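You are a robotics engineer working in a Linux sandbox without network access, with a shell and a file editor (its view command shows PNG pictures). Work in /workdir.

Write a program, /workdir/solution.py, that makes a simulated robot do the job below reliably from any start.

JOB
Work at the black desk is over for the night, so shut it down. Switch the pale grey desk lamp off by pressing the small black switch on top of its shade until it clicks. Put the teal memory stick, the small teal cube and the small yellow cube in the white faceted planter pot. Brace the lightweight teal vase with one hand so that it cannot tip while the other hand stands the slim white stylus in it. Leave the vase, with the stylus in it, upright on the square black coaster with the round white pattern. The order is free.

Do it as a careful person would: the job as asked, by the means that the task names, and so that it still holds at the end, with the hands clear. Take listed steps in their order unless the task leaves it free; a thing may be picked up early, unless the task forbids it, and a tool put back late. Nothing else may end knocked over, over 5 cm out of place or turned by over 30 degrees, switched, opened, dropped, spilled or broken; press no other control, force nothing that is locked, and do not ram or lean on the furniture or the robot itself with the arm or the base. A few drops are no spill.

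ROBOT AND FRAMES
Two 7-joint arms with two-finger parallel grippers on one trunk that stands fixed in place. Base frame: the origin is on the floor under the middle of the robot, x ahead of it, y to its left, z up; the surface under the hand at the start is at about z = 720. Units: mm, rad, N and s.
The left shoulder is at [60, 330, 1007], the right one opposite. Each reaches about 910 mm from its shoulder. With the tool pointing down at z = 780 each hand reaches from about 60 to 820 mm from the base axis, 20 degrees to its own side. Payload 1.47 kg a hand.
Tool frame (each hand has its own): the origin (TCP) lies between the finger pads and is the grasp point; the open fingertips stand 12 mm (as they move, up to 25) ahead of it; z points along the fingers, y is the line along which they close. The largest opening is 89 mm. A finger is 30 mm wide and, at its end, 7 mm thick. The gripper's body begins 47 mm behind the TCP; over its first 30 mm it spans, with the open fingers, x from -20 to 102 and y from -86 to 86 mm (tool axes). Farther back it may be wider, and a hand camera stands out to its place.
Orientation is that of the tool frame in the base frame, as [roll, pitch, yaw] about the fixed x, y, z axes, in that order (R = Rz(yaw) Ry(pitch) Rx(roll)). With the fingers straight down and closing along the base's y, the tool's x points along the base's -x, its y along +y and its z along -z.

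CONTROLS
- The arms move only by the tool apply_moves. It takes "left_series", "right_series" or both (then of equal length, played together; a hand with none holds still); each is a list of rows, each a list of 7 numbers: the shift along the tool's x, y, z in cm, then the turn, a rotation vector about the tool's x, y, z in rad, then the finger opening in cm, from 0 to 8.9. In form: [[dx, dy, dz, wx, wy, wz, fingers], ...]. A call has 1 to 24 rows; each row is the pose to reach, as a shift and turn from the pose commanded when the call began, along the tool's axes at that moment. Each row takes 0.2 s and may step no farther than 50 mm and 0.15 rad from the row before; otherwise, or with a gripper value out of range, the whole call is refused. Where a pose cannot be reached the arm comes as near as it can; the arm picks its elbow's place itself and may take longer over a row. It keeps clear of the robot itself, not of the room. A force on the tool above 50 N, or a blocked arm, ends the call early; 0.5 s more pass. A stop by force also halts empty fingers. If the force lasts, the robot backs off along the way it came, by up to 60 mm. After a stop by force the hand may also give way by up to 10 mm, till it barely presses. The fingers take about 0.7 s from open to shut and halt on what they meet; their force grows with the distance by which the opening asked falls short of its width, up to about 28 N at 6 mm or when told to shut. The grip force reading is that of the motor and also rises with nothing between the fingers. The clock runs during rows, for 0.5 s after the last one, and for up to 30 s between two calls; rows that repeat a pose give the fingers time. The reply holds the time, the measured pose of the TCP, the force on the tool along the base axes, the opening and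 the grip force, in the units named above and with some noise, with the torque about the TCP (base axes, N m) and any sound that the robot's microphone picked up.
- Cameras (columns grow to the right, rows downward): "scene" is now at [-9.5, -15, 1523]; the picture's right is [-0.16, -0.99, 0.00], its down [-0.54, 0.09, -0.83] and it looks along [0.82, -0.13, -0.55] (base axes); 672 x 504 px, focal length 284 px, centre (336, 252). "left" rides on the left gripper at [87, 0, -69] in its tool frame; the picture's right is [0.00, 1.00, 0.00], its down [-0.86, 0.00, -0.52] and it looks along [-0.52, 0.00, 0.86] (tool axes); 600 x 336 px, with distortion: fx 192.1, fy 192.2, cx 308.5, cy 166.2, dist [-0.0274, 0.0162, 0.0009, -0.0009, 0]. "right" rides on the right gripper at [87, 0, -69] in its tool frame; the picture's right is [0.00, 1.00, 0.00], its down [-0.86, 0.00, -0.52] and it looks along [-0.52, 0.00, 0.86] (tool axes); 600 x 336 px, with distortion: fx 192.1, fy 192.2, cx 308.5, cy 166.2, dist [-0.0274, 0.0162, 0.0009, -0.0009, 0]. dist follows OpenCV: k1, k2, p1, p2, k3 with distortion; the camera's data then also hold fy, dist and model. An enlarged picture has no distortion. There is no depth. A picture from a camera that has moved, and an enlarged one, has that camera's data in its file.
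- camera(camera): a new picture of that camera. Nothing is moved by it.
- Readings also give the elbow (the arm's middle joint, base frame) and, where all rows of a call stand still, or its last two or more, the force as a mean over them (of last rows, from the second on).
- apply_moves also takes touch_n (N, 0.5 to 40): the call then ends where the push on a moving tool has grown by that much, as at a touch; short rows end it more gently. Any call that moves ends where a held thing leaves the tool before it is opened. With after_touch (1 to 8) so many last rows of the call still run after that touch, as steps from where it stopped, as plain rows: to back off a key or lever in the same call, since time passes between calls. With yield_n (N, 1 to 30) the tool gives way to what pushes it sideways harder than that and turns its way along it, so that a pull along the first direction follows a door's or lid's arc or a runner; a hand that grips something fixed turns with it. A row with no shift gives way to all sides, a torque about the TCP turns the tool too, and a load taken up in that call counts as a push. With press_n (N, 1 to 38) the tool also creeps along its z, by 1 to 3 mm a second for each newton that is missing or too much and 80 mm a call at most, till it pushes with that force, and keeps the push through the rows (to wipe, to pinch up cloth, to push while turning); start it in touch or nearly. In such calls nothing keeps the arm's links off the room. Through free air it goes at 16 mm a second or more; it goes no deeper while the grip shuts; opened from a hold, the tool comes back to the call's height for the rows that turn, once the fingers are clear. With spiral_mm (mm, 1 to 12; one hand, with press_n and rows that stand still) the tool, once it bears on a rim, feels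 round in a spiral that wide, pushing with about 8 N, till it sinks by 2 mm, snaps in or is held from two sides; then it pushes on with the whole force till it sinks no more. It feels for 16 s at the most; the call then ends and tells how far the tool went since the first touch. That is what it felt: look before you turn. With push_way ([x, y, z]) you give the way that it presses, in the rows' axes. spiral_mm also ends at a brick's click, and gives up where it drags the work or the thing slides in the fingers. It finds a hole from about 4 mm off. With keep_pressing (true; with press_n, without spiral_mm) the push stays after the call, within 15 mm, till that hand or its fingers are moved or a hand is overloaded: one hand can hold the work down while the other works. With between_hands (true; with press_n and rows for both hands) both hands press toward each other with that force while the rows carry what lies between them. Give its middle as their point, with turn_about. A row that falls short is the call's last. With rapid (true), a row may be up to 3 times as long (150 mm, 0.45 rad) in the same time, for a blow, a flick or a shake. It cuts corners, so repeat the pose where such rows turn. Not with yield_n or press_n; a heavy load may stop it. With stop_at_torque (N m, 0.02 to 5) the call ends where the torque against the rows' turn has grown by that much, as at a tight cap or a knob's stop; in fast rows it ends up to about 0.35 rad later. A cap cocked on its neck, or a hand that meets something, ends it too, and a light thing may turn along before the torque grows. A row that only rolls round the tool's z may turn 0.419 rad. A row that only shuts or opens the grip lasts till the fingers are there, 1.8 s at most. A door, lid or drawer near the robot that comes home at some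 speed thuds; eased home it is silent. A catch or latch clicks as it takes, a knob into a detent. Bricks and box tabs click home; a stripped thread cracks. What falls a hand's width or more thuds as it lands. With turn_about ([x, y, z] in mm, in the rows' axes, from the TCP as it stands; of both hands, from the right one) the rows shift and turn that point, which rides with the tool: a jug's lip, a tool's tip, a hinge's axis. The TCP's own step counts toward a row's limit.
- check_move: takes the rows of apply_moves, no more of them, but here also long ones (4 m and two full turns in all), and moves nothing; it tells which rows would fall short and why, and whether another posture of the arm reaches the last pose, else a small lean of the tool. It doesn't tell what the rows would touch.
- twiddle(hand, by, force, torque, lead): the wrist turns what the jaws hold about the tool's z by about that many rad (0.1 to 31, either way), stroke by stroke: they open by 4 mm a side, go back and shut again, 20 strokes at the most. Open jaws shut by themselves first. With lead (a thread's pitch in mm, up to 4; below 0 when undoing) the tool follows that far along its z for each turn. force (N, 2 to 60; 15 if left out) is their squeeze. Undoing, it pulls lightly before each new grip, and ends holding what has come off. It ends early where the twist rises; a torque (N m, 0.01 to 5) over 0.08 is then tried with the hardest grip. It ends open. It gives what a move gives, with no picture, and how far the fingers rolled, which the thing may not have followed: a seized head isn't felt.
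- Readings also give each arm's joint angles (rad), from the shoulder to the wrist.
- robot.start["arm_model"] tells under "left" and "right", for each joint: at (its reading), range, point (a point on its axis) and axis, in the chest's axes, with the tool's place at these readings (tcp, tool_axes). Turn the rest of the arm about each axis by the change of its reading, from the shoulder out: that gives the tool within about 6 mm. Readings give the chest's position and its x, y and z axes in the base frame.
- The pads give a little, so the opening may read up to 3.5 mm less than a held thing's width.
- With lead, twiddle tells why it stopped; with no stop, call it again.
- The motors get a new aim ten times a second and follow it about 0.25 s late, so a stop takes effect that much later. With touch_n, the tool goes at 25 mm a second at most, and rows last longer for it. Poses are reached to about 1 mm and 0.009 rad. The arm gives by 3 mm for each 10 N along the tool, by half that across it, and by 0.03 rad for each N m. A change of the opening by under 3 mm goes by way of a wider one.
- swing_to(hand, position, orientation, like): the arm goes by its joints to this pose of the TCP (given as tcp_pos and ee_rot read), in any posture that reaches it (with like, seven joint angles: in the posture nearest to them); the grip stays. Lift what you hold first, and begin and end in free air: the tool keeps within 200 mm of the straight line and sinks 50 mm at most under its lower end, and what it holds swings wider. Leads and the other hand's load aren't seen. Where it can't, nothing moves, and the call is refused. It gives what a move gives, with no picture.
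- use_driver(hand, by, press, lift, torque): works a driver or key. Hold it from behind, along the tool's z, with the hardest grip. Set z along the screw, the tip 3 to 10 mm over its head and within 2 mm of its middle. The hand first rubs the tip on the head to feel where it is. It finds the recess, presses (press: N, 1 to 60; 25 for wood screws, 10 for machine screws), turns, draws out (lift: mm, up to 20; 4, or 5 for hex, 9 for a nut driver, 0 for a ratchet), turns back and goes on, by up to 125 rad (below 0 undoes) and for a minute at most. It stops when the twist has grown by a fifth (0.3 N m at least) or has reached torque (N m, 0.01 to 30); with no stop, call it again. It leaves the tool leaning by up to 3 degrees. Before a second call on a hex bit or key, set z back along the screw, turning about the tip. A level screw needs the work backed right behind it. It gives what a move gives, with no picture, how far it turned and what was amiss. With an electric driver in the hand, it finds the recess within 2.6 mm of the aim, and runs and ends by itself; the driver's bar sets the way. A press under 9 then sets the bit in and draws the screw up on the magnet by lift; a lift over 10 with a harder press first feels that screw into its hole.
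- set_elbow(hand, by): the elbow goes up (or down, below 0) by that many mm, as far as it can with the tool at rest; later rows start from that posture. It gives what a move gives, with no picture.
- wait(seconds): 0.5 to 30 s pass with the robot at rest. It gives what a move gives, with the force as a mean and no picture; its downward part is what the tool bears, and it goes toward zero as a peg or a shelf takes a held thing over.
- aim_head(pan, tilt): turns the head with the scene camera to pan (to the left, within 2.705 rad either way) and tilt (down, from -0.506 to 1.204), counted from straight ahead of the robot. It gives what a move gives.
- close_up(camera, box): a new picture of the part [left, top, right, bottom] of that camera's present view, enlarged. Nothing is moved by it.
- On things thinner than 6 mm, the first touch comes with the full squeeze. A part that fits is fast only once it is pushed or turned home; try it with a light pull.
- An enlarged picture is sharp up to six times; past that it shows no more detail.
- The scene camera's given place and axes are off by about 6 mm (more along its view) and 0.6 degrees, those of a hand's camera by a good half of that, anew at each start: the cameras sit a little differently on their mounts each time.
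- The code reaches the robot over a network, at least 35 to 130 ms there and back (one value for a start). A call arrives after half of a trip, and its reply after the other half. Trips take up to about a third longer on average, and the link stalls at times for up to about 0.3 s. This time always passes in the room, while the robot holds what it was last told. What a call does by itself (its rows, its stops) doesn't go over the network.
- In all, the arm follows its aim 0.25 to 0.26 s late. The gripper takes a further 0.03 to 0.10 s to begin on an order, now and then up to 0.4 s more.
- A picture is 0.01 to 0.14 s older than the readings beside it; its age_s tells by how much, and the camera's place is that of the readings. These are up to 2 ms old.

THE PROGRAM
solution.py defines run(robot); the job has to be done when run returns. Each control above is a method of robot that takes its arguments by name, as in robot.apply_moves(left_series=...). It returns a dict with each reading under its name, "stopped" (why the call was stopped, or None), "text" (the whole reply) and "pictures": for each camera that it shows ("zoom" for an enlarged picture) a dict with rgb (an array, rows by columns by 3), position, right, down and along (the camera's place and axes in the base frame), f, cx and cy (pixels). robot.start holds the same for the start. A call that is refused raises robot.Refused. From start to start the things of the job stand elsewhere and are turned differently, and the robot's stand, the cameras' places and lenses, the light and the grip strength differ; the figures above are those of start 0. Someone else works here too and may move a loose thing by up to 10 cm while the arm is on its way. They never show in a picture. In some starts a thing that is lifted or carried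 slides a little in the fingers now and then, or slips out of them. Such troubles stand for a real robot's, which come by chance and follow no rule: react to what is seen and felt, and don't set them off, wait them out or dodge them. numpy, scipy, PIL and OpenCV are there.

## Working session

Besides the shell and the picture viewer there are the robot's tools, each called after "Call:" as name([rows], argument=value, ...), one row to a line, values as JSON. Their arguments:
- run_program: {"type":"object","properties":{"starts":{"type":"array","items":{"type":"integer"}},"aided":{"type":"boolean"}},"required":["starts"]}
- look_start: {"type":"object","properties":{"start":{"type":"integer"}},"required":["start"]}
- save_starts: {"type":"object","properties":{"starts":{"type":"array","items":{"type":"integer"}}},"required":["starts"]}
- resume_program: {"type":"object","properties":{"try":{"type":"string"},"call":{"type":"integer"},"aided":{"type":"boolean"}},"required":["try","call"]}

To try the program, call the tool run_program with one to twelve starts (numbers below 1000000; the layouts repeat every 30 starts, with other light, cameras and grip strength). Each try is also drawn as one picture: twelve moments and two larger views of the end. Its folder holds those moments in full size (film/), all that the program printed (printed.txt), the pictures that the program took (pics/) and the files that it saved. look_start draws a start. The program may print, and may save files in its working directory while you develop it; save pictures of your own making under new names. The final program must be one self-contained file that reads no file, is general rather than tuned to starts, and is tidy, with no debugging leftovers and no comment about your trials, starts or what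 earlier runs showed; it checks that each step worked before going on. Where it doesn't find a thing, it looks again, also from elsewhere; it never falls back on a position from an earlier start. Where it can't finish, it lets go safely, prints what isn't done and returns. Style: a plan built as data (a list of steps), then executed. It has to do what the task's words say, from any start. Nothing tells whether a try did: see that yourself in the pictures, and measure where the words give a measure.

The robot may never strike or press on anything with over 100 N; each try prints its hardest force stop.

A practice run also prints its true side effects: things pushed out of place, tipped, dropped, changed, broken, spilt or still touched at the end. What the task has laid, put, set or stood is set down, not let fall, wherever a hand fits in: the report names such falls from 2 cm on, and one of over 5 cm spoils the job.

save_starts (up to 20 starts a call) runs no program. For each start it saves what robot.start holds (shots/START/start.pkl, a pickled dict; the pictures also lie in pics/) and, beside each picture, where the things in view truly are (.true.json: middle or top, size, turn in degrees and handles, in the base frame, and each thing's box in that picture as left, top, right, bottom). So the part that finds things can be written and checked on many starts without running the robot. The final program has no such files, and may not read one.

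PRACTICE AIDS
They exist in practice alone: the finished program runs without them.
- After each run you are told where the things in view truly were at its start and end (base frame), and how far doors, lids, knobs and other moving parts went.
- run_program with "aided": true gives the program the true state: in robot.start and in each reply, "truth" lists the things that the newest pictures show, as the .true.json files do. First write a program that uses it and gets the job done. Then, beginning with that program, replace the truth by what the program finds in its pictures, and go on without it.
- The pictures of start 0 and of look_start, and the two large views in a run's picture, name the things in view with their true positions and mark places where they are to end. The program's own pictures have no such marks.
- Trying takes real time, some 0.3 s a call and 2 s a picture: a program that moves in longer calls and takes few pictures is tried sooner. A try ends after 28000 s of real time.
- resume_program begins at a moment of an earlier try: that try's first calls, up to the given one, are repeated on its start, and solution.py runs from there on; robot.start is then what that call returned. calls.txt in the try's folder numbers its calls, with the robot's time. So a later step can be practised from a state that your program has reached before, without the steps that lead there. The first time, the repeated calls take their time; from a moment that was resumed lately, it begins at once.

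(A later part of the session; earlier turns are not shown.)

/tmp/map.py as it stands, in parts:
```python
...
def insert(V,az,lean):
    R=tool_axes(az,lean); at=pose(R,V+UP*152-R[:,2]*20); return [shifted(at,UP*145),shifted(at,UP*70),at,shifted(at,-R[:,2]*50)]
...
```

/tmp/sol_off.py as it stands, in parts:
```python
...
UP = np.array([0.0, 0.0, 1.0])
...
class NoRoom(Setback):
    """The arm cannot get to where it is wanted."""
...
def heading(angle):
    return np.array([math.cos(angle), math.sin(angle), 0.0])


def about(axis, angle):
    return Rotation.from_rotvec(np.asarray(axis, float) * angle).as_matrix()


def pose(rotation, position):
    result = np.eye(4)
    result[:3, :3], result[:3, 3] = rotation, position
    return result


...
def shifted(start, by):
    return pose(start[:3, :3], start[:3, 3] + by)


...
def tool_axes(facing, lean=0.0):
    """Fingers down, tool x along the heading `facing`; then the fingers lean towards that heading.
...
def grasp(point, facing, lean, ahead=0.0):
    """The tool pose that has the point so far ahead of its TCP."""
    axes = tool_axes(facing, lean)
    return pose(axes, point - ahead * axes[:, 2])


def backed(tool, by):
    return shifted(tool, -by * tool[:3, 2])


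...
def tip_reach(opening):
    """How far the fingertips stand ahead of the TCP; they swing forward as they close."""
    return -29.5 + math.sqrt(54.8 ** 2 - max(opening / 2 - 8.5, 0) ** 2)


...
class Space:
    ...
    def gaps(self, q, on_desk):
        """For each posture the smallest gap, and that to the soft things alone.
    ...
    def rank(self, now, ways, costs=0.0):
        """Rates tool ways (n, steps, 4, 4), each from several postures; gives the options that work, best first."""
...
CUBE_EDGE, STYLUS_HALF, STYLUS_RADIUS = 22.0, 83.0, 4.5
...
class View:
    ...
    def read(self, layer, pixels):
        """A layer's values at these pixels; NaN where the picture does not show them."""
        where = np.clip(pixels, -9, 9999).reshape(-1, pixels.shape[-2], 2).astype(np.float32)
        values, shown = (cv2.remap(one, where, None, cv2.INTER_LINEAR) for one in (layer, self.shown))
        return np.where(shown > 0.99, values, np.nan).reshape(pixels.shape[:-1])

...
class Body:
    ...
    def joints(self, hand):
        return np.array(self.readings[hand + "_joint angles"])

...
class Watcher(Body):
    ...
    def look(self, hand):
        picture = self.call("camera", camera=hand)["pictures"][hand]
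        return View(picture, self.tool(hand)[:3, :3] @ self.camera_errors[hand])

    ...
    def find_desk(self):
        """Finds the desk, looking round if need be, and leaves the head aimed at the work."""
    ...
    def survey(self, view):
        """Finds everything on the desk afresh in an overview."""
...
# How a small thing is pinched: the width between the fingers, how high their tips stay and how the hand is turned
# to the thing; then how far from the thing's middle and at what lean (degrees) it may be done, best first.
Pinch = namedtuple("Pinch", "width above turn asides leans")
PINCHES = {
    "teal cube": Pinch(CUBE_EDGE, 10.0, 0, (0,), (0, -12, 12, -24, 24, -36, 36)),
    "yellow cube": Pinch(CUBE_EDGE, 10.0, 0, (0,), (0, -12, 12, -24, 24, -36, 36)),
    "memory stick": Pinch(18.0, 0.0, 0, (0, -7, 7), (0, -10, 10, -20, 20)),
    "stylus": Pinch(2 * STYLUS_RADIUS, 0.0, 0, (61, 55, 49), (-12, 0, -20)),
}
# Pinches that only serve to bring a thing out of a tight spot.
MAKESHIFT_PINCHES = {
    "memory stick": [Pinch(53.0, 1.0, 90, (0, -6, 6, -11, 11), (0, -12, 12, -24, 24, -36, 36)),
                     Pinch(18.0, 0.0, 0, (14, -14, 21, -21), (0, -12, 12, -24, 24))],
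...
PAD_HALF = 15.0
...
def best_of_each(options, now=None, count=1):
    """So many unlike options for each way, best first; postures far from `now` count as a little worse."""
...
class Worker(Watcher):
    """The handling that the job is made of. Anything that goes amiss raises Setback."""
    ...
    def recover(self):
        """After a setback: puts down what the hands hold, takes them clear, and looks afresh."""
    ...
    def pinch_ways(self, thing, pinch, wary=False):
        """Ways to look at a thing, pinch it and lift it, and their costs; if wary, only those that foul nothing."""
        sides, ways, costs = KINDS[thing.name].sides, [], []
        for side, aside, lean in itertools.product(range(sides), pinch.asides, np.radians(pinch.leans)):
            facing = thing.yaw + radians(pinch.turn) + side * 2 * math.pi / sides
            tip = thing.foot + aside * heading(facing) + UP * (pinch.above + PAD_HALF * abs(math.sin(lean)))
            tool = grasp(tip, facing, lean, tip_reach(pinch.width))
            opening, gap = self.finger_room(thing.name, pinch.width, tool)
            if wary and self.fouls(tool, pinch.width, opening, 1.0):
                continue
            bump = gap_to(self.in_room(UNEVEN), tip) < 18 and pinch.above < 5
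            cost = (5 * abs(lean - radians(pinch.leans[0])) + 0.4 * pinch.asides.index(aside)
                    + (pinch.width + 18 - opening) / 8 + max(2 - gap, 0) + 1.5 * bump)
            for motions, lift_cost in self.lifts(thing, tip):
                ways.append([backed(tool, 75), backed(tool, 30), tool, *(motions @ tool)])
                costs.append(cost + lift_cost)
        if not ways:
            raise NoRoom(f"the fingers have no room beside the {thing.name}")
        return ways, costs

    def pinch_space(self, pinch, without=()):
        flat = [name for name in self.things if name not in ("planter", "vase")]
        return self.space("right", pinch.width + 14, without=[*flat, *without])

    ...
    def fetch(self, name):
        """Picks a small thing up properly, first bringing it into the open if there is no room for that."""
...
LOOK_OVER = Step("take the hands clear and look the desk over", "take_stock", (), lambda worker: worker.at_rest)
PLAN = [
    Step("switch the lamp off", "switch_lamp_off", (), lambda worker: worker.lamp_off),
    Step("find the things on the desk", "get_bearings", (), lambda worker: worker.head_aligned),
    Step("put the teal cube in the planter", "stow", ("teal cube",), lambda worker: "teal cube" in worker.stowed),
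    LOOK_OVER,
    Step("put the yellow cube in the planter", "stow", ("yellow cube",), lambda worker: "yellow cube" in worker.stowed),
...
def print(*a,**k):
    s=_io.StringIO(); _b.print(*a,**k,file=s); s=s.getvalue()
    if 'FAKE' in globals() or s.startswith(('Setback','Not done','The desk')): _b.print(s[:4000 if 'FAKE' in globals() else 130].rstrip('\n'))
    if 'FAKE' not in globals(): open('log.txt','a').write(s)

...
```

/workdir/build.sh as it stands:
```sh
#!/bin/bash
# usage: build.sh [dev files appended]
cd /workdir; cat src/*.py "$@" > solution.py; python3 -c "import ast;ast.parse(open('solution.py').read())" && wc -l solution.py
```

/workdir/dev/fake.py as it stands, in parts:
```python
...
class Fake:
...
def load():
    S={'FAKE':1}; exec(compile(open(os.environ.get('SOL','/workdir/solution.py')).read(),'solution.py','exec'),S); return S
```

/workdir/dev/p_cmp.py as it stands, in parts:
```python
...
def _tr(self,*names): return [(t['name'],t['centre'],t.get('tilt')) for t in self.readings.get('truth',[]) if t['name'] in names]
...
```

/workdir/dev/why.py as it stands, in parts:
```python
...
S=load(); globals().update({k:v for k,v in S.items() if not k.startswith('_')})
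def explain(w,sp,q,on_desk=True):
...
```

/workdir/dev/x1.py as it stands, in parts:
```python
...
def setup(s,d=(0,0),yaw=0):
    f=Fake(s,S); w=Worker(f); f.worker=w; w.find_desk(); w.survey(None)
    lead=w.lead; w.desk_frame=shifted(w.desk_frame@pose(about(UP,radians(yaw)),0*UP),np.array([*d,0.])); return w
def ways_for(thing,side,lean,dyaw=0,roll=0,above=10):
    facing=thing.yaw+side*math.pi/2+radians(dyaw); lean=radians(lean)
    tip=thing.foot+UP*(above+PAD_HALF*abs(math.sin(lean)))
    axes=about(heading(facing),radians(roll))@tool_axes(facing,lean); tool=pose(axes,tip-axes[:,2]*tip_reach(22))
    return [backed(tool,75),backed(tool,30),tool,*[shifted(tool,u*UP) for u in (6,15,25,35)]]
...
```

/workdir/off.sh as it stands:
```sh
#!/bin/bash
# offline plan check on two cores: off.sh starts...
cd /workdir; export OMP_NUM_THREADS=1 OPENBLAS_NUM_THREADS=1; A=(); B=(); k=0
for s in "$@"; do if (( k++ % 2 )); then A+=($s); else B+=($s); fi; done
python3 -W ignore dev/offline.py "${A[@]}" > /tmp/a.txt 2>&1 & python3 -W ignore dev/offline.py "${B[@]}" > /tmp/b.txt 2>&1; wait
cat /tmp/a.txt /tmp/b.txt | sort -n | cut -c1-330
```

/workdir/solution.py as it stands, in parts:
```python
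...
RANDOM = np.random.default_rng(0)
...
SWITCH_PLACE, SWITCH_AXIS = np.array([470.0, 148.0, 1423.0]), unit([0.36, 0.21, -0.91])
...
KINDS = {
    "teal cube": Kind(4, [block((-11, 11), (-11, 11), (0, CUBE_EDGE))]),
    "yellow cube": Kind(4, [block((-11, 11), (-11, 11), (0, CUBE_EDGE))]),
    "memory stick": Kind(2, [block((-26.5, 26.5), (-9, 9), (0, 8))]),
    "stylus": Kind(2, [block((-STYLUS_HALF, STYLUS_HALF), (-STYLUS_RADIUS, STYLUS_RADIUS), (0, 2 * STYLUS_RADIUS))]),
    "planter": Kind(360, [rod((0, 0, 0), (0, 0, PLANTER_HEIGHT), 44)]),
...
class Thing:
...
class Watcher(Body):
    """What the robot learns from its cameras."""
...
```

```bash
cd /workdir && python3 - <<'EOF'
import json
for t in json.load(open('shots/4/pics/000_scene.true.json'))['things']:
    if 'laptop' in t['name'] or 'planter' in t['name']: print(t)
EOF
cat > dev/x3.py <<'EOF'
from x1 import *
w=setup(4); w.lead_give=60; t=w.things['yellow cube']
sp=w.pinch_space(PINCHES['yellow cube'])
def short(way):
    tool=way[2]; return [backed(tool,40),backed(tool,25),tool,shifted(tool,6*UP),backed(shifted(tool,6*UP),20)]
keys=list(itertools.product(range(4),range(-60,61,6),(0,),(0,-12,12,-24,24)))
res={}
for k0 in range(0,len(keys),40):
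    ks=keys[k0:k0+40]; ways=[short(ways_for(t,*k)) for k in ks]
    for o in best_of_each(sp.rank(w.joints('right'),ways)):
        g,soft=sp.gaps(o.postures,True); hard=min(explain(w,sp,q) for q in o.postures); res[ks[o.index]]=(round(float(o.cost),1),hard,round(float(soft.min())))
for k in sorted(res,key=lambda k:(abs(k[2])+abs(k[3]),res[k][0])): print(k,res[k])
EOF
cd dev; SOL=/tmp/sol_off.py OMP_NUM_THREADS=1 python3 -W ignore x3.py | head -90
```

```text
{'name': 'printed planter', 'centre': [563.0, -40.0, 752.0], 'size': [86.0, 84.0, 65.0], 'yaw': -78.0, 'tilt': 0, 'foot_top_z': [720.0, 785.0], 'box': [287, 331, 311, 358]}
{'name': 'laptop', 'centre': [653.0, 256.0, 949.0], 'size': [356.0, 246.0, 12.0], 'yaw': -102.0, 'tilt': 25, 'foot_top_z': [892.0, 1006.0], 'box': [119, 265, 257, 347]}
cubes ['teal cube', 'yellow cube']
desk [ 280. -295.    0.]
  [1] close_up scene pic 0
(3, -12, 0, 0) (6.1, (6, 'planter', 7), -23)
(1, 36, 0, 0) (8.5, (4, 'planter', 7), -24)
(3, -6, 0, -12) (4.4, (10, 'laptop', 6), -17)
(0, 60, 0, 12) (6.3, (6, 'laptop stand', 8), -13)
(0, 54, 0, 12) (6.7, (4, 'laptop stand', 8), -13)
(1, 30, 0, 12) (7.0, (8, 'planter', 7), -7)
(0, 48, 0, 12) (7.4, (3, 'laptop', 7), -15)
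(1, 24, 0, 12) (7.9, (4, 'laptop stand', 7), -4)
(3, -12, 0, -12) (7.9, (3, 'planter', 7), -14)
(0, 60, 0, 24) (3.9, (11, 'planter', 8), -17)
(1, 24, 0, 24) (4.9, (9, 'laptop stand', 7), 3)
(0, 54, 0, 24) (5.0, (7, 'planter', 8), -17)
(1, 30, 0, 24) (5.9, (4, 'planter', 7), 8)
(0, 48, 0, 24) (7.0, (2, 'planter', 8), -15)
```

```bash
cd /workdir && cat dev/sub.py && python3 - <<'EOF'
import sys; sys.path.insert(0,'dev')
def sub(f,a,b):
    s=open(f).read(); assert s.count(a)==1,(f,a,s.count(a)); open(f,'w').write(s.replace(a,b))
f='src/60_skills.py'
sub(f,'''# to the thing; then how far from the thing's middle and at what lean (degrees) it may be done, best first.
Pinch = namedtuple("Pinch", "width above turn asides leans")''','''# to the thing; then how far from the thing's middle, at what lean and at what sideways tilt (degrees), best first.
Pinch = namedtuple("Pinch", "width above turn asides leans tilts", defaults=[(0,)])''')
sub(f,'''MAKESHIFT_PINCHES = {
''','''TILTED_PINCH = Pinch(CUBE_EDGE, 1.0, 0, (0,), sorted(range(-36, 37, 6), key=abs), (0, -10, 10, -20, 20))
MAKESHIFT_PINCHES = {
    "teal cube": [TILTED_PINCH],
    "yellow cube": [TILTED_PINCH],
''')
sub(f,'''        for side, aside, lean in itertools.product(range(sides), pinch.asides, np.radians(pinch.leans)):
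            facing = thing.yaw + radians(pinch.turn) + side * 2 * math.pi / sides
            tip = thing.foot + aside * heading(facing) + UP * (pinch.above + PAD_HALF * abs(math.sin(lean)))
            tool = grasp(tip, facing, lean, tip_reach(pinch.width))
''','''        leans, tilts = np.radians(pinch.leans), np.radians(pinch.tilts)
        for side, aside, lean, tilt in itertools.product(range(sides), pinch.asides, leans, tilts):
            facing = thing.yaw + radians(pinch.turn) + side * 2 * math.pi / sides
            dip = PAD_HALF * abs(math.sin(lean)) + (pinch.width / 2 + 16) * abs(math.sin(tilt))
            tip = thing.foot + aside * heading(facing) + UP * (pinch.above + dip)
            tool = backed(pose(about(heading(facing), tilt) @ tool_axes(facing, lean), tip), tip_reach(pinch.width))
''')
sub(f,'''            cost = (5 * abs(lean - radians(pinch.leans[0])) + 0.4 * pinch.asides.index(aside)''','''            cost = (5 * abs(lean - leans[0]) + 5 * abs(tilt) + 0.4 * pinch.asides.index(aside)''')
EOF
./build.sh dev/p_log.py dev/p_truth.py && cp solution.py /tmp/sol_off.py; cp /tmp/solution_030.py solution.py
cat > dev/x4.py <<'EOF'
from x1 import *
import io,contextlib,time
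for seed in map(int,sys.argv[1:]):
    rng=np.random.default_rng(seed); d=rng.normal(0,3.5,2); S['RANDOM']=np.random.default_rng(seed)
    out=io.StringIO(); t0=time.time()
    with contextlib.redirect_stdout(out):
        f=Fake(4,S)
        e=rng.normal(0,2.5,2); p=rng.normal(0,2,2)
        for t in f.T:
            if t['name']=='test cube' and t['centre'][0]>500: t['centre']=[*(t['centre'][:2]+e),731]; t['yaw']+=rng.normal(0,3)
            if t['name']=='printed planter': t['centre']=[*(t['centre'][:2]+p),752]
        w=Worker(f); f.worker=w; w.find_desk(); w.survey(None); w.desk_frame=shifted(w.desk_frame,np.array([*d,0.])); res=None; picks=[]
        take=w.take
        def tk(*a): 
            T=w.tool('right'); picks.append((round(math.degrees(math.asin(T[2,0]))),round(math.degrees(math.asin(T[2,1]))),explain(w,w.pinch_space(PINCHES['teal cube']),w.joints('right')))); return take(*a)
        w.take=tk
        for go in (1,2,3):
            w.lead_give=20*go
            try: w.fetch('yellow cube'); res=go; break
            except Setback as x: res=str(x); w.recover()
    print(seed,d.round(),e.round(),p.round(),res,picks,round(time.time()-t0),flush=True)
EOF
cd dev; export SOL=/tmp/sol_off.py OMP_NUM_THREADS=1 OPENBLAS_NUM_THREADS=1; python3 -W ignore x4.py $(seq 0 11) > /tmp/a.txt 2>&1 & python3 -W ignore x4.py $(seq 12 23) > /tmp/b.txt 2>&1; wait; cat /tmp/a.txt /tmp/b.txt
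```

```text
def sub(p,*pairs):
    p='/workdir/'+p; s=open(p).read()
    for a,b in zip(pairs[::2],pairs[1::2]):
        assert s.count(a)==1,(p,a,s.count(a)); s=s.replace(a,b)
    open(p,'w').write(s)
def between(p,a,b,new):
    p='/workdir/'+p; s=open(p).read(); assert s.count(a)==1,(a,s.count(a)); i=s.index(a); j=s.index(b,i+1) if b else len(s)
    open(p,'w').write(s[:i]+new+s[j:])
2172 solution.py
0 [ 0. -0.] [2. 0.] [-1.  1.] 1 [(28, -20, (7, 'planter', 7)), (0, 0, (36, 'laptop', 7))] 6
1 [1. 3.] [ 1. -3.] [2. 1.] 1 [(22, -20, (11, 'planter', 7)), (0, 0, (24, 'planter', 7))] 6
2 [ 1. -2.] [-1. -6.] [4. 2.] 1 [(-12, 0, (6, 'planter', 7))] 1
3 [ 7. -9.] [ 1. -1.] [-1. -0.] 1 [(-6, 20, (8, 'planter', 7)), (0, 0, (24, 'planter', 7))] 4
4 [-2. -1.] [4. 2.] [-3. -0.] 1 [(28, -20, (7, 'planter', 7)), (0, 0, (24, 'planter', 7))] 4
5 [-3. -5.] [-1.  1.] [2. 0.] 1 [(-6, 20, (8, 'planter', 7)), (0, 0, (24, 'planter', 7))] 5
6 [4. 6.] [-6. -0.] [2. 3.] 1 [(-12, 0, (6, 'planter', 7))] 1
7 [0. 1.] [-1. -2.] [-1. -2.] 1 [(22, -20, (10, 'laptop stand', 7)), (0, 0, (77, 'desk', 7))] 6
8 [-6. -5.] [-3. -1.] [-5. -0.] 1 [(28, -20, (6, 'planter', 7)), (0, 0, (36, 'laptop', 7))] 5
9 [-3.  1.] [-4.  2.] [ 2. -1.] 1 [(22, -20, (6, 'laptop stand', 7)), (0, 0, (18, 'planter', 8))] 5
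10 [-4. -3.] [-2.  1.] [-0.  0.] 1 [(28, -20, (7, 'planter', 7)), (0, 0, (36, 'laptop', 7))] 5
11 [0. 5.] [ 3. -1.] [-1. -1.] 1 [(22, -20, (11, 'laptop stand', 7)), (12, 0, (31, 'laptop', 7))] 5
12 [-0.  4.] [2. 2.] [ 3. -2.] 1 [(22, -20, (10, 'laptop stand', 7)), (0, 0, (37, 'planter', 8))] 5
13 [  6. -11.] [2. 0.] [3. 1.] 1 [(28, -20, (7, 'planter', 7)), (0, 0, (36, 'laptop', 7))] 5
14 [ 2. -3.] [-4. -7.] [-1.  2.] 1 [(-12, 0, (6, 'planter', 7))] 1
15 [-5. -3.] [ 1. -1.] [1. 2.] 1 [(22, -20, (8, 'laptop stand', 7)), (0, 0, (40, 'planter', 8))] 5
16 [-2.  2.] [3. 3.] [ 4. -1.] 1 [(28, -20, (7, 'planter', 7)), (0, 0, (24, 'planter', 7))] 4
17 [4. 1.] [-1. -3.] [-4.  0.] 1 [(22, -20, (13, 'planter', 7)), (0, 0, (70, 'laptop', 7))] 5
18 [-2. -4.] [ 2. -3.] [4. 2.] 1 [(22, -20, (6, 'laptop stand', 7)), (0, 0, (39, 'planter', 8))] 5
19 [-1.  3.] [ 1. -2.] [ 1. -3.] 1 [(22, -20, (10, 'laptop stand', 7)), (0, 0, (43, 'laptop', 7))] 8
20 [-1.  4.] [3. 1.] [ 1. -1.] 1 [(22, -20, (12, 'laptop stand', 7)), (0, 0, (36, 'planter', 8))] 5
21 [1. 5.] [-4.  4.] [-0. -2.] 1 [(22, -20, (11, 'laptop stand', 7)), (0, 0, (36, 'laptop', 7))] 4
22 [-5. -4.] [-3. -2.] [ 3. -3.] 1 [(-12, 0, (6, 'planter', 7))] 1
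23 [2. 1.] [-0. -6.] [ 1. -4.] 1 [(-12, 0, (6, 'planter', 7))] 1
```

```bash
cd /workdir && cat > dev/p_tilt.py <<'EOF'

# ---- force the tilted pinch (practice only)
PLAN[:]=[PLAN[0],PLAN[1],PLAN[4],LOOK_OVER]
_pick1=Worker.pick
def _pick(self,name,pinch,wary):
    if pinch is PINCHES[name] and not getattr(self,'_tilted',0): raise NoRoom('forced')
    _pick1(self,name,pinch,wary); self._tilted=1
Worker.pick=_pick
_take1=Worker.take
def _take(self,*a):
    T=self.tool('right'); print('   lean/tilt',round(math.degrees(math.asin(T[2,0]))),round(math.degrees(math.asin(T[2,1])))); _take1(self,*a); self.look('right'); print('   ',_tr(self,'test cube'))
Worker.take=_take
_lg1=Worker.let_go
def _lg(self,*a):
    self.look('right'); print('   before letting go',_tr(self,'test cube')); _lg1(self,*a)
Worker.let_go=_lg
EOF
./build.sh dev/p_log.py dev/p_cmp.py dev/p_tilt.py
```

```text
2155 solution.py
```

Call:
run_program(starts=[244,34,94,184], aided=true)

```text
start 244: the program ran to its end; ended at 94 s after 55 calls; force stops 0; side effects: none; picture: runs/031_start244/film.png
truly, at the start (base frame, mm): memory stick middle [314.0, -79.0, 724.0], turned -63.0 degrees; printed planter middle [563.0, -40.0, 752.0], turned -78.0 degrees; test cube middle [311.0, 88.0, 731.0], turned -170.0 degrees; test cube middle [599.0, 47.0, 731.0], turned -21.0 degrees; printed vase middle [467.0, -217.0, 780.0], turned -17.0 degrees; stylus middle [412.0, -65.0, 724.0], turned 92.0 degrees; coaster middle [672.0, 3.0, 722.0], turned 175.0 degrees; nozzle box middle [398.0, -475.0, 1074.0], turned -86.0 degrees; masking tape roll middle [525.0, -515.0, 1080.0], turned -90.0 degrees; laptop middle [653.0, 256.0, 949.0], turned -102.0 degrees
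truly, at the end (base frame, mm): memory stick middle [314.0, -79.0, 724.0], turned -63.0 degrees; printed planter middle [563.0, -39.0, 752.0], turned -78.0 degrees; test cube middle [311.0, 88.0, 731.0], turned -170.0 degrees; test cube middle [563.0, -38.0, 735.0], turned -20.0 degrees; printed vase middle [467.0, -217.0, 780.0], turned -17.0 degrees; stylus middle [410.0, -65.0, 724.0], turned 92.0 degrees; coaster middle [672.0, 3.0, 722.0], turned 175.0 degrees; nozzle box middle [398.0, -475.0, 1074.0], turned -86.0 degrees; masking tape roll middle [525.0, -515.0, 1080.0], turned -90.0 degrees; laptop middle [653.0, 256.0, 949.0], turned -102.0 degrees
truly, parts that move: desk lamp head turns from -25 (shut) to 30 (open) degrees: 28 at the start, 28 to 28.1 on the way, 28.1 at the end; filament printer print head slides from 0 (shut) to 200 (open) mm: 0.2 at the start, 0.2 to 0.2 on the way, 0.2 at the end; desk lamp arm turns from -40 (shut) to 10 (open) degrees: -25 at the start, -25.1 to -25 on the way, -25.1 at the end; desk lamp switch slides from 0 (shut) to 2 (open) mm: -0 at the start, -0 to 1.4 on the way, -0 at the end; powered speaker volume dial turns from 0 (shut) to 210 (open) degrees: 0 at the start, 0 to 0 on the way, 0 at the end; desk down button slides from 0 (shut) to 2 (open) mm: -0 at the start, -0 to -0 on the way, -0 at the end; desk up button slides from 0 (shut) to 2 (open) mm: -0 at the start, -0 to -0 on the way, -0 at the end; game console power button slides from 0 (shut) to 2 (open) mm: -0 at the start, -0 to -0 on the way, -0 at the end
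The desk is shut down.

start 34: the program ran to its end; ended at 94 s after 55 calls; force stops 0; side effects: none; picture: runs/031_start34/film.png
truly, at the start (base frame, mm): memory stick middle [314.0, -79.0, 724.0], turned -63.0 degrees; printed planter middle [563.0, -40.0, 752.0], turned -78.0 degrees; test cube middle [311.0, 88.0, 731.0], turned -170.0 degrees; test cube middle [599.0, 47.0, 731.0], turned -21.0 degrees; printed vase middle [467.0, -217.0, 780.0], turned -17.0 degrees; stylus middle [412.0, -65.0, 724.0], turned 92.0 degrees; coaster middle [672.0, 3.0, 722.0], turned 175.0 degrees; nozzle box middle [398.0, -475.0, 1074.0], turned -86.0 degrees; masking tape roll middle [525.0, -515.0, 1080.0], turned -90.0 degrees; laptop middle [653.0, 256.0, 949.0], turned -102.0 degrees
truly, at the end (base frame, mm): memory stick middle [314.0, -79.0, 724.0], turned -63.0 degrees; printed planter middle [563.0, -40.0, 752.0], turned -78.0 degrees; test cube middle [311.0, 88.0, 731.0], turned -170.0 degrees; test cube middle [562.0, -40.0, 735.0], turned -62.0 degrees; printed vase middle [467.0, -217.0, 780.0], turned -17.0 degrees; stylus middle [410.0, -65.0, 724.0], turned 92.0 degrees; coaster middle [672.0, 3.0, 722.0], turned 175.0 degrees; nozzle box middle [398.0, -475.0, 1074.0], turned -86.0 degrees; masking tape roll middle [525.0, -515.0, 1080.0], turned -90.0 degrees; laptop middle [653.0, 256.0, 949.0], turned -102.0 degrees
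truly, parts that move: desk lamp head turns from -25 (shut) to 30 (open) degrees: 28 at the start, 28 to 28 on the way, 28 at the end; filament printer print head slides from 0 (shut) to 200 (open) mm: 0.2 at the start, 0.2 to 0.2 on the way, 0.2 at the end; desk lamp arm turns from -40 (shut) to 10 (open) degrees: -25 at the start, -25 to -25 on the way, -25 at the end; desk lamp switch slides from 0 (shut) to 2 (open) mm: -0 at the start, -0 to 1.5 on the way, -0 at the end; powered speaker volume dial turns from 0 (shut) to 210 (open) degrees: 0 at the start, 0 to 0 on the way, 0 at the end; desk down button slides from 0 (shut) to 2 (open) mm: -0 at the start, -0 to -0 on the way, -0 at the end; desk up button slides from 0 (shut) to 2 (open) mm: -0 at the start, -0 to -0 on the way, -0 at the end; game console power button slides from 0 (shut) to 2 (open) mm: -0 at the start, -0 to -0 on the way, -0 at the end
The desk is shut down.

start 94: the program ran to its end; ended at 104 s after 57 calls; force stops 0; side effects: none; picture: runs/031_start94/film.png
truly, at the start (base frame, mm): memory stick middle [314.0, -79.0, 724.0], turned -63.0 degrees; printed planter middle [563.0, -40.0, 752.0], turned -78.0 degrees; test cube middle [311.0, 88.0, 731.0], turned -170.0 degrees; test cube middle [599.0, 47.0, 731.0], turned -21.0 degrees; printed vase middle [467.0, -217.0, 780.0], turned -17.0 degrees; stylus middle [412.0, -65.0, 724.0], turned 92.0 degrees; coaster middle [672.0, 3.0, 722.0], turned 175.0 degrees; nozzle box middle [398.0, -475.0, 1074.0], turned -86.0 degrees; masking tape roll middle [525.0, -515.0, 1080.0], turned -90.0 degrees; laptop middle [653.0, 256.0, 949.0], turned -102.0 degrees
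truly, at the end (base frame, mm): memory stick middle [314.0, -79.0, 724.0], turned -63.0 degrees; printed planter middle [563.0, -40.0, 752.0], turned -78.0 degrees; test cube middle [311.0, 88.0, 731.0], turned -170.0 degrees; test cube middle [562.0, -40.0, 735.0], turned -61.0 degrees; printed vase middle [467.0, -217.0, 780.0], turned -17.0 degrees; stylus middle [410.0, -65.0, 724.0], turned 92.0 degrees; coaster middle [672.0, 3.0, 722.0], turned 175.0 degrees; nozzle box middle [398.0, -475.0, 1074.0], turned -86.0 degrees; masking tape roll middle [525.0, -515.0, 1080.0], turned -90.0 degrees; laptop middle [653.0, 256.0, 949.0], turned -102.0 degrees
truly, parts that move: desk lamp head turns from -25 (shut) to 30 (open) degrees: 28 at the start, 28 to 28 on the way, 28 at the end; filament printer print head slides from 0 (shut) to 200 (open) mm: 0.2 at the start, 0.2 to 0.2 on the way, 0.2 at the end; desk lamp arm turns from -40 (shut) to 10 (open) degrees: -25 at the start, -25.1 to -25 on the way, -25.1 at the end; desk lamp switch slides from 0 (shut) to 2 (open) mm: -0 at the start, -0 to 1.4 on the way, -0 at the end; powered speaker volume dial turns from 0 (shut) to 210 (open) degrees: 0 at the start, 0 to 0 on the way, 0 at the end; desk down button slides from 0 (shut) to 2 (open) mm: -0 at the start, -0 to -0 on the way, -0 at the end; desk up button slides from 0 (shut) to 2 (open) mm: -0 at the start, -0 to -0 on the way, -0 at the end; game console power button slides from 0 (shut) to 2 (open) mm: -0 at the start, -0 to -0 on the way, -0 at the end
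The desk is shut down.

start 184: the program ran to its end; ended at 100 s after 56 calls; force stops 0; side effects: none; picture: runs/031_start184/film.png
truly, at the start (base frame, mm): memory stick middle [314.0, -79.0, 724.0], turned -63.0 degrees; printed planter middle [563.0, -40.0, 752.0], turned -78.0 degrees; test cube middle [311.0, 88.0, 731.0], turned -170.0 degrees; test cube middle [599.0, 47.0, 731.0], turned -21.0 degrees; printed vase middle [467.0, -217.0, 780.0], turned -17.0 degrees; stylus middle [412.0, -65.0, 724.0], turned 92.0 degrees; coaster middle [672.0, 3.0, 722.0], turned 175.0 degrees; nozzle box middle [398.0, -475.0, 1074.0], turned -86.0 degrees; masking tape roll middle [525.0, -515.0, 1080.0], turned -90.0 degrees; laptop middle [653.0, 256.0, 949.0], turned -102.0 degrees
truly, at the end (base frame, mm): memory stick middle [314.0, -79.0, 724.0], turned -63.0 degrees; printed planter middle [563.0, -40.0, 752.0], turned -78.0 degrees; test cube middle [311.0, 88.0, 731.0], turned -170.0 degrees; test cube middle [562.0, -40.0, 735.0], turned 142.0 degrees; printed vase middle [467.0, -217.0, 780.0], turned -17.0 degrees; stylus middle [410.0, -65.0, 724.0], turned 92.0 degrees; coaster middle [672.0, 3.0, 722.0], turned 175.0 degrees; nozzle box middle [398.0, -475.0, 1074.0], turned -86.0 degrees; masking tape roll middle [525.0, -515.0, 1080.0], turned -90.0 degrees; laptop middle [653.0, 256.0, 949.0], turned -102.0 degrees
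truly, parts that move: desk lamp head turns from -25 (shut) to 30 (open) degrees: 28 at the start, 28 to 28 on the way, 28 at the end; filament printer print head slides from 0 (shut) to 200 (open) mm: 0.2 at the start, 0.2 to 0.2 on the way, 0.2 at the end; desk lamp arm turns from -40 (shut) to 10 (open) degrees: -25 at the start, -25 to -25 on the way, -25 at the end; desk lamp switch slides from 0 (shut) to 2 (open) mm: -0 at the start, -0 to 1.5 on the way, -0 at the end; powered speaker volume dial turns from 0 (shut) to 210 (open) degrees: 0 at the start, 0 to 0 on the way, 0 at the end; desk down button slides from 0 (shut) to 2 (open) mm: -0 at the start, -0 to -0 on the way, -0 at the end; desk up button slides from 0 (shut) to 2 (open) mm: -0 at the start, -0 to -0 on the way, -0 at the end; game console power button slides from 0 (shut) to 2 (open) mm: -0 at the start, -0 to -0 on the way, -0 at the end
The desk is shut down.
```

```bash
cd /workdir; for s in 244 34 94 184; do echo == $s; grep -B3 -A9 "lean/tilt" runs/031_start$s/log.txt | head -13 | cut -c1-200; grep "before letting" runs/031_start$s/log.txt | cut -c1-200; done; cat dev/pics.py
```

```text
== 244
       seek vase 0.05       seek planter 0.26       seek yellow cube 0.85    >> glance yellow cube [600.0, 47.0] 70 err [0.7, 0.1] 1 lead y [5.0, 3.0, 4.0, 3.0, 5.0, 4.0, 2.0]
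  [26] t=48.3 (1+1s) apply r4 [604.7, 22.9, 773.0] F=[0.2, -0.5, -0.6] w=39.5 q=[0.5, 0.8, -0.2, 1.5, 1.0, 0.9, -1.4]  
  [27] t=51.2 (0+2s) apply r8 [602.1, 33.4, 757.0] F=[-0.3, -0.2, 0.4] w=39.5 q=[0.5, 0.8, -0.1, 1.5, 1.0, 0.9, -1.4]  
   lean/tilt 28 -20
  [28] t=52.3 (0+1s) apply r1 [603.0, 33.7, 758.7] F=[-0.14, -0.24, 1.48] w=24.3 q=[0.5, 0.8, -0.1, 1.5, 1.0, 0.9, -1.4]  
  [29] camera right pic 12
    [('test cube', [311.0, 88.0, 731.0], 0), ('test cube', [599.0, 47.0, 732.0], 4)]
  [30] t=53.7 (0+2s) apply r4 [600.7, 32.3, 791.3] F=[-0.2, -0.2, 1.1] w=22.6 q=[0.6, 0.8, -0.2, 1.6, 1.0, 0.9, -1.3]  
== put_aside
  [31] t=56.8 (4+3s) apply r3 [661.8, 9.6, 805.3] F=[-0.7, -0.5, -0.2] w=22.6 q=[0.6, 0.8, -0.2, 1.5, 1.0, 0.8, -1.1]  
  [32] t=59.2 (0+2s) apply r9 [401.9, 73.5, 805.4] F=[0.0, -0.5, -0.6] w=22.6 q=[1.1, 0.4, -0.1, 2.1, 2.4, -0.1, -1.7]  
  [33] t=60.1 (0+1s) apply r2 [397.7, 76.3, 779.8] F=[0.0, 1.0, 0.1] w=22.6 q=[1.2, 0.5, -0.2, 2.1, 2.5, 0.0, -1.8]  
  [34] t=62.5 (0+2s) apply r11 [394.3, 75.4, 761.1] F=[-0.3, 1.0, 0.1] w=22.6 q=[1.3, 0.5, -0.3, 2.1, 2.6, 0.1, -1.8] stopped in row 9 (right hand): the force on the tool changed by as much as was ask
   before letting go [('test cube', [311.0, 88.0, 731.0], 0), ('test cube', [402.0, 88.0, 733.0], 12)]
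   before letting go [('test cube', [311.0, 88.0, 731.0], 0), ('test cube', [563.0, -38.0, 738.0], 1)]
== 34
       seek vase 0.05       seek planter 0.52       seek yellow cube 0.79    >> glance yellow cube [599.0, 48.0] 69 err [0.1, 1.0] -0 lead y [4.0, 6.0, 5.0, 3.0, 5.0, 5.0, 2.0]
  [26] t=46.9 (1+1s) apply r5 [603.4, 23.7, 771.0] F=[-0.1, 0.1, 0.9] w=40.6 q=[0.7, 0.8, -0.3, 1.5, 1.1, 1.0, -1.4]  
  [27] t=48.9 (0+1s) apply r7 [601.2, 33.5, 757.2] F=[-0.1, 0.6, 0.9] w=39.8 q=[0.7, 0.9, -0.3, 1.5, 1.1, 0.9, -1.4]  
   lean/tilt 28 -20
  [28] t=50.0 (0+1s) apply r1 [602.0, 33.6, 759.3] F=[0.26, -0.07, 1.49] w=24.4 q=[0.7, 0.8, -0.3, 1.5, 1.1, 0.9, -1.4]  
  [29] camera right pic 12
    [('test cube', [311.0, 88.0, 731.0], 0), ('test cube', [599.0, 48.0, 732.0], 3)]
  [30] t=51.5 (0+2s) apply r4 [601.0, 33.6, 791.1] F=[0.0, -0.2, -0.9] w=23.4 q=[0.7, 0.8, -0.3, 1.5, 1.1, 1.0, -1.4]  
== put_aside
  [31] t=54.5 (2+2s) apply r2 [639.6, 13.5, 803.8] F=[0.8, 0.2, 0.3] w=23.4 q=[0.7, 0.8, -0.4, 1.5, 1.1, 0.9, -1.2]  
  [32] t=56.9 (0+2s) apply r9 [375.6, 76.7, 802.6] F=[0.2, -0.2, 0.2] w=23.4 q=[1.1, 0.3, -0.2, 2.3, 1.5, 0.4, -1.4]  
  [33] t=58.0 (0+1s) apply r2 [375.3, 76.6, 782.0] F=[-0.6, 0.1, 0.2] w=23.4 q=[1.0, 0.4, -0.2, 2.3, 1.6, 0.4, -1.5]  
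  [34] t=60.7 (0+3s) apply r12 [375.1, 76.4, 761.5] F=[-0.3, 0.6, 0.7] w=23.4 q=[1.0, 0.4, -0.2, 2.2, 1.6, 0.5, -1.6] stopped in row 11 (right hand): the force on the tool changed by as much as was as
   before letting go [('test cube', [311.0, 88.0, 731.0], 0), ('test cube', [373.0, 91.0, 733.0], 9)]
   before letting go [('test cube', [311.0, 88.0, 731.0], 0), ('test cube', [562.0, -40.0, 741.0], 1)]
== 94
       seek vase 0.05       seek planter 0.20       seek yellow cube 0.82    >> glance yellow cube [598.0, 48.0] 69 err [-0.9, 0.5] -0 lead y [2.0, 3.0, 1.0, 1.0, 3.0, 3.0, 2.0]
  [28] t=54.3 (1+1s) apply r4 [602.2, 23.4, 772.2] F=[0.4, 0.0, -0.3] w=39.9 q=[0.9, 0.9, -0.7, 1.5, 1.4, 1.2, -1.5]  
  [29] t=56.4 (0+1s) apply r7 [601.5, 33.4, 758.3] F=[0.5, -0.3, 0.9] w=39.9 q=[0.9, 1.0, -0.7, 1.5, 1.4, 1.1, -1.5]  
   lean/tilt 28 -20
  [30] t=57.4 (0+1s) apply r1 [602.0, 33.1, 758.7] F=[0.6, 0.14, 1.58] w=24.5 q=[0.9, 1.0, -0.7, 1.5, 1.4, 1.1, -1.5]  
  [31] camera right pic 12
    [('test cube', [311.0, 88.0, 731.0], 0), ('test cube', [599.0, 48.0, 732.0], 4)]
  [32] t=58.9 (0+2s) apply r4 [599.2, 33.0, 792.2] F=[0.2, 0.4, -0.1] w=22.8 q=[0.9, 0.9, -0.7, 1.5, 1.3, 1.2, -1.4]  
== put_aside
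  [33] t=61.8 (2+2s) apply r2 [639.2, 11.7, 805.3] F=[-0.4, -0.1, 0.6] w=22.8 q=[0.9, 0.9, -0.7, 1.5, 1.4, 1.1, -1.3]  
  [34] t=64.5 (0+2s) apply r10 [375.8, 77.8, 800.9] F=[0.8, 0.2, -0.1] w=22.8 q=[1.5, 0.4, -0.7, 2.3, 1.6, 0.6, -1.4]  
  [35] t=65.6 (0+1s) apply r2 [374.7, 78.6, 782.7] F=[0.0, -0.1, -0.5] w=22.8 q=[1.5, 0.4, -0.7, 2.3, 1.7, 0.6, -1.5]  
  [36] t=68.5 (0+3s) apply r12 [375.3, 78.1, 761.3] F=[-0.5, -0.3, -0.3] w=22.8 q=[1.5, 0.5, -0.7, 2.2, 1.7, 0.7, -1.5] stopped in row 11 (right hand): the force on the tool changed by as much as was 
   before letting go [('test cube', [311.0, 88.0, 731.0], 0), ('test cube', [374.0, 93.0, 733.0], 13)]
   before letting go [('test cube', [311.0, 88.0, 731.0], 0), ('test cube', [562.0, -40.0, 741.0], 1)]
== 184
       seek vase 0.06       seek planter 0.25       seek yellow cube 0.83    >> glance yellow cube [599.0, 47.0] 70 err [-0.1, -0.4] 1 lead y [3.0, 3.0, 4.0, 3.0, 4.0, 3.0, 1.0]
  [26] t=46.8 (1+1s) apply r4 [603.9, 23.4, 772.9] F=[0.5, 0.0, 0.5] w=39.8 q=[0.3, 0.8, 0.1, 1.6, 0.8, 0.8, -1.3]  
  [27] t=48.8 (0+1s) apply r7 [600.5, 30.6, 757.8] F=[-0.5, 0.0, -0.5] w=39.8 q=[0.4, 0.8, 0.1, 1.6, 0.8, 0.8, -1.3]  
   lean/tilt 28 -20
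  [28] t=50.0 (0+1s) apply r1 [601.0, 31.7, 758.0] F=[0.15, -0.09, 0.44] w=24.4 q=[0.4, 0.8, 0.1, 1.6, 0.8, 0.8, -1.3]  
  [29] camera right pic 12
    [('test cube', [311.0, 88.0, 731.0], 0), ('test cube', [599.0, 48.0, 731.0], 1)]
  [30] t=51.5 (0+2s) apply r4 [601.0, 31.5, 792.6] F=[0.9, -0.5, -0.2] w=23.9 q=[0.4, 0.8, 0.1, 1.6, 0.8, 0.8, -1.2]  
== put_aside
  [31] t=54.4 (2+2s) apply r3 [663.6, 9.3, 808.3] F=[-0.5, -0.1, 0.1] w=23.9 q=[0.4, 0.8, 0.0, 1.5, 0.8, 0.7, -1.1]  
  [32] t=56.8 (0+2s) apply r9 [396.3, 74.8, 801.4] F=[-0.5, 0.3, -0.2] w=23.9 q=[1.0, 0.4, -0.1, 2.1, 2.6, -0.1, -1.9]  
  [33] t=57.8 (0+1s) apply r2 [397.6, 76.6, 781.4] F=[0.0, 0.5, -0.1] w=23.9 q=[1.1, 0.4, -0.2, 2.1, 2.7, -0.0, -1.9]  
  [34] t=60.6 (0+3s) apply r12 [396.7, 77.0, 759.1] F=[-0.7, 0.2, 1.2] w=23.9 q=[1.1, 0.5, -0.2, 2.1, 2.7, 0.0, -1.9] stopped in row 11 (right hand): the force on the tool changed by as much as was as
   before letting go [('test cube', [311.0, 88.0, 731.0], 0), ('test cube', [407.0, 89.0, 732.0], 3)]
   before letting go [('test cube', [311.0, 88.0, 731.0], 0), ('test cube', [562.0, -41.0, 741.0], 0)]
"montage of program pictures: pics.py out run:picnumber ..."
import cv2,numpy as np,glob,sys
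ims=[]
for a in sys.argv[2:]:
    r,c=a.split(':'); r=sorted(glob.glob(f'/workdir/runs/*_start{r}' if r.isdigit() else '/workdir/runs/'+r))[-1]
    f=[f for f in sorted(glob.glob(r+'/pics/*.png')) if '/000_' not in f][int(c)-1]; im=cv2.imread(f)
    im=cv2.copyMakeBorder(cv2.resize(im,(448,336)),0,0,0,152,0) if im.shape[0]>336 else im
    cv2.putText(im,a,(3,14),0,.5,(0,255,255)); ims.append(im)
if len(ims)%2: ims.append(ims[0]*0)
cv2.imwrite(sys.argv[1],np.vstack([np.hstack(ims[k:k+2]) for k in range(0,len(ims),2)]))
```

```bash
cd /workdir && cat > dev/p_noise.py <<'EOF'

# ---- errors of sight (practice only)
import os as _os
_desk1=Watcher.find_desk; _thing1=_thing
def _desk2(self):
    _desk1(self); r=self._rng=np.random.default_rng([int(_os.environ.get('NOISE',0)),RANDOM.integers(1e6)]); RANDOM.random(r.integers(99))
    lead=self.lead+self.desk_frame[:3,1]*r.normal(1.5,2)
    self.desk_frame=shifted(self.desk_frame@pose(np.eye(3),SWITCH_PLACE)@pose(about(UP,r.normal(0,.006)),0*UP)@pose(np.eye(3),-SWITCH_PLACE),np.array([*r.normal(0,2.5,2),0])); self.lead=lead
    self._bias={n:np.array([*r.normal(0,2,2),0,r.normal(0,.02)]) for n in KINDS}
def _thing(self,name):
    t=_thing1(self,name); b=self._bias[name]; return Thing(name,t.foot+b[:3],t.yaw+b[3])
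Watcher.find_desk=_desk2
EOF
./build.sh dev/p_log.py dev/p_truth.py dev/p_noise.py && cp solution.py /tmp/sol_noise.py; ./build.sh
(for n in 1 2 3 4; do echo NOISE $n; NOISE=$n SOL=/tmp/sol_noise.py ./off.sh $(seq 0 29); done > /tmp/noise.txt 2>&1); cut -c1-250 /tmp/noise.txt
```

```text
2184 solution.py
2053 solution.py
Still running in the background as job /tmp/bash_jobs.1000/c5710f294f36 (pid 2279).
```

```bash
sed -E "s/\{'drag[^}]*'gap': (-?[0-9]+)[^}]*\}/gap \1/" /tmp/noise.txt | cut -c1-220
```

```text
NOISE 1
0 ok sim 194 cpu 31 calls 128 swings 0 gap 16 short 0 ['[ 507. -114.  720.]'] []
1 ok sim 221 cpu 39 calls 144 swings 0 gap 13 short 0 ['', '[ 320. -236.  720.]'] []
2 ok sim 199 cpu 38 calls 130 swings 2 gap 14 short 0 ['[ 290. -120.  720.]'] []
3 ok sim 202 cpu 31 calls 126 swings 0 gap 6 short 0 ['[ 468. -115.  720.]'] []
4 ok sim 221 cpu 41 calls 142 swings 0 gap 16 short 0 ['', '[338. -50. 720.]'] []
5 ok sim 202 cpu 32 calls 129 swings 0 gap 12 short 0 ['[ 438. -105.  720.]'] []
6 ok sim 198 cpu 31 calls 126 swings 1 gap 10 short 0 ['[473. -13. 720.]'] []
7 ok sim 183 cpu 35 calls 117 swings 2 gap 18 short 0 [] []
8 ok sim 194 cpu 40 calls 128 swings 0 gap 17 short 0 ['[439. -90. 720.]'] []
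9 ok sim 207 cpu 39 calls 132 swings 0 gap 17 short 0 ['[317. -92. 720.]'] []
10 ok sim 196 cpu 33 calls 130 swings 0 gap 16 short 0 ['[ 472. -230.  720.]'] []
11 ok sim 202 cpu 35 calls 129 swings 0 gap 9 short 0 ['[ 473. -145.  720.]'] []
12 ok sim 205 cpu 32 calls 129 swings 0 gap 15 short 0 ['[445. -12. 720.]'] []
13 ok sim 200 cpu 32 calls 129 swings 0 gap 4 short 0 ['[391. -11. 720.]'] []
14 ok sim 172 cpu 27 calls 113 swings 0 gap 15 short 0 [] []
15 ok sim 203 cpu 35 calls 134 swings 1 gap 9 short 0 ['[ 472. -202.  720.]'] []
16 ok sim 208 cpu 33 calls 130 swings 0 gap 20 short 0 ['[445. -97. 720.]'] []
17 ok sim 202 cpu 32 calls 132 swings 2 gap 13 short 0 [''] []
18 ok sim 205 cpu 31 calls 131 swings 0 gap 2 short 0 ['[455. -61. 720.]'] []
19 ok sim 204 cpu 43 calls 132 swings 1 gap 12 short 0 ['[ 480. -146.  720.]'] []
20 ok sim 242 cpu 40 calls 149 swings 1 gap 16 short 0 ['', '[ 320. -234.  720.]'] []
21 ok sim 202 cpu 33 calls 131 swings 3 gap 14 short 0 ['[ 407. -108.  720.]'] []
22 ok sim 195 cpu 35 calls 126 swings 0 gap 16 short 0 ['[ 318. -305.  720.]'] []
23 ok sim 216 cpu 38 calls 134 swings 0 gap 1 short 0 ['[283. -49. 720.]'] []
24 ok sim 192 cpu 29 calls 125 swings 0 gap 12 short 0 ['[404. -63. 720.]'] []
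25 ok sim 184 cpu 32 calls 118 swings 0 gap 14 short 0 [] []
26 ok sim 200 cpu 38 calls 131 swings 1 gap 0 short 0 ['[ 283. -107.  720.]'] []
27 ok sim 210 cpu 34 calls 136 swings 3 gap 13 short 0 ['[285. -45. 720.]'] []
28 ok sim 224 cpu 46 calls 150 swings 4 gap 8 short 22 ['[356. -92. 720.]', 'ide', '[391. -57. 720.]'] ['Setback: the right hand did not arrive: None.']
29 ok sim 199 cpu 39 calls 129 swings 0 gap -18 short 0 ['[ 416. -416.  720.]'] []
NOISE 2
0 ok sim 210 cpu 45 calls 130 swings 0 gap 14 short 0 ['[ 477. -107.  720.]'] []
1 ok sim 214 cpu 46 calls 141 swings 0 gap 10 short 0 ['', '[ 319. -128.  720.]'] []
2 ok sim 200 cpu 45 calls 130 swings 0 gap 13 short 0 ['[ 287. -130.  720.]'] []
3 ok sim 190 cpu 42 calls 128 swings 0 gap 19 short 0 ['[ 478. -112.  720.]'] []
4 ok sim 206 cpu 44 calls 132 swings 2 gap 9 short 0 [''] []
5 ok sim 202 cpu 49 calls 131 swings 0 gap 11 short 0 ['[ 444. -136.  720.]'] []
6 ok sim 202 cpu 38 calls 130 swings 0 gap 16 short 0 ['[438. -11. 720.]'] []
7 ok sim 177 cpu 33 calls 114 swings 0 gap 11 short 0 [] []
8 ok sim 201 cpu 35 calls 131 swings 3 gap 14 short 0 ['[437. -57. 720.]'] []
9 ok sim 193 cpu 32 calls 128 swings 0 gap 25 short 0 ['[322. -59. 720.]'] []
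10 ok sim 193 cpu 26 calls 128 swings 0 gap 10 short 0 ['[ 475. -202.  720.]'] []
11 ok sim 174 cpu 31 calls 115 swings 2 gap 12 short 0 [] []
12 ok sim 203 cpu 33 calls 131 swings 0 gap 14 short 0 ['[436. -13. 720.]'] []
13 ok sim 207 cpu 31 calls 131 swings 0 gap 8 short 0 ['[390.  -7. 720.]'] []
14 ok sim 176 cpu 35 calls 114 swings 1 gap 16 short 0 [] []
15 ok sim 196 cpu 29 calls 129 swings 0 gap 10 short 0 ['[409. -56. 720.]'] []
16 ok sim 213 cpu 35 calls 133 swings 0 gap 10 short 0 ['[440. -95. 720.]'] []
17 ok sim 217 cpu 32 calls 144 swings 3 gap 4 short 0 ['', '[ 472. -222.  720.]'] []
18 ok sim 196 cpu 29 calls 130 swings 2 gap 13 short 0 ['[391.  43. 720.]'] []
19 ok sim 214 cpu 33 calls 135 swings 2 gap 7 short 0 ['[ 472. -184.  720.]'] []
20 ok sim 215 cpu 31 calls 142 swings 0 gap 9 short 0 ['', '[282. -61. 720.]'] []
21 ok sim 205 cpu 25 calls 128 swings 0 gap 17 short 0 ['[ 406. -112.  720.]'] []
22 ok sim 197 cpu 38 calls 127 swings 0 gap 7 short 0 ['[ 320. -335.  720.]'] []
23 ok sim 213 cpu 40 calls 132 swings 0 gap 11 short 0 ['[390.  -6. 720.]'] []
24 ok sim 202 cpu 27 calls 129 swings 0 gap 2 short 0 ['[551. -21. 720.]'] []
25 ok sim 199 cpu 32 calls 132 swings 1 gap 16 short 0 ['[422. -64. 720.]'] []
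26 ok sim 192 cpu 27 calls 130 swings 0 gap 8 short 0 ['[ 351. -112.  720.]'] []
27 ok sim 215 cpu 26 calls 133 swings 0 gap 19 short 0 ['[287. -43. 720.]'] []
28 ok sim 196 cpu 19 calls 127 swings 0 gap 7 short 0 ['[393. -53. 720.]'] []
29 ok sim 208 cpu 21 calls 130 swings 1 gap -19 short 0 ['[ 590. -242.  720.]'] []
NOISE 3
```

```bash
sleep 420; sed -E "s/\{'drag[^}]*'gap': (-?[0-9]+)[^}]*\}/gap \1/" /tmp/noise.txt | cut -c1-260 | tail -n +63 | grep -v "gap [0-9]* short 0 .* \[\]$"; wc -l /tmp/noise.txt; grep TIGHT /tmp/off29.txt | head -5
```

```text
NOISE 3
29 ok sim 211 cpu 26 calls 129 swings 0 gap -21 short 0 ['[ 595. -244.  720.]'] []
NOISE 4
15 ok sim 249 cpu 48 calls 163 swings 1 gap -5 short 0 ['[ 439. -166.  720.]', '', '[ 369. -166.  720.]'] ['Setback: the hands cannot both get to the vase.']
29 ok sim 207 cpu 20 calls 130 swings 1 gap -16 short 0 ['[ 586. -244.  720.]'] []
124 /tmp/noise.txt
   TIGHT right -16 [ 186. -710. 1230.] printer -16
   TIGHT right 7 [ 209. -700. 1242.] printer 7
   TIGHT right 0 [ 231. -689. 1254.] printer 0
```

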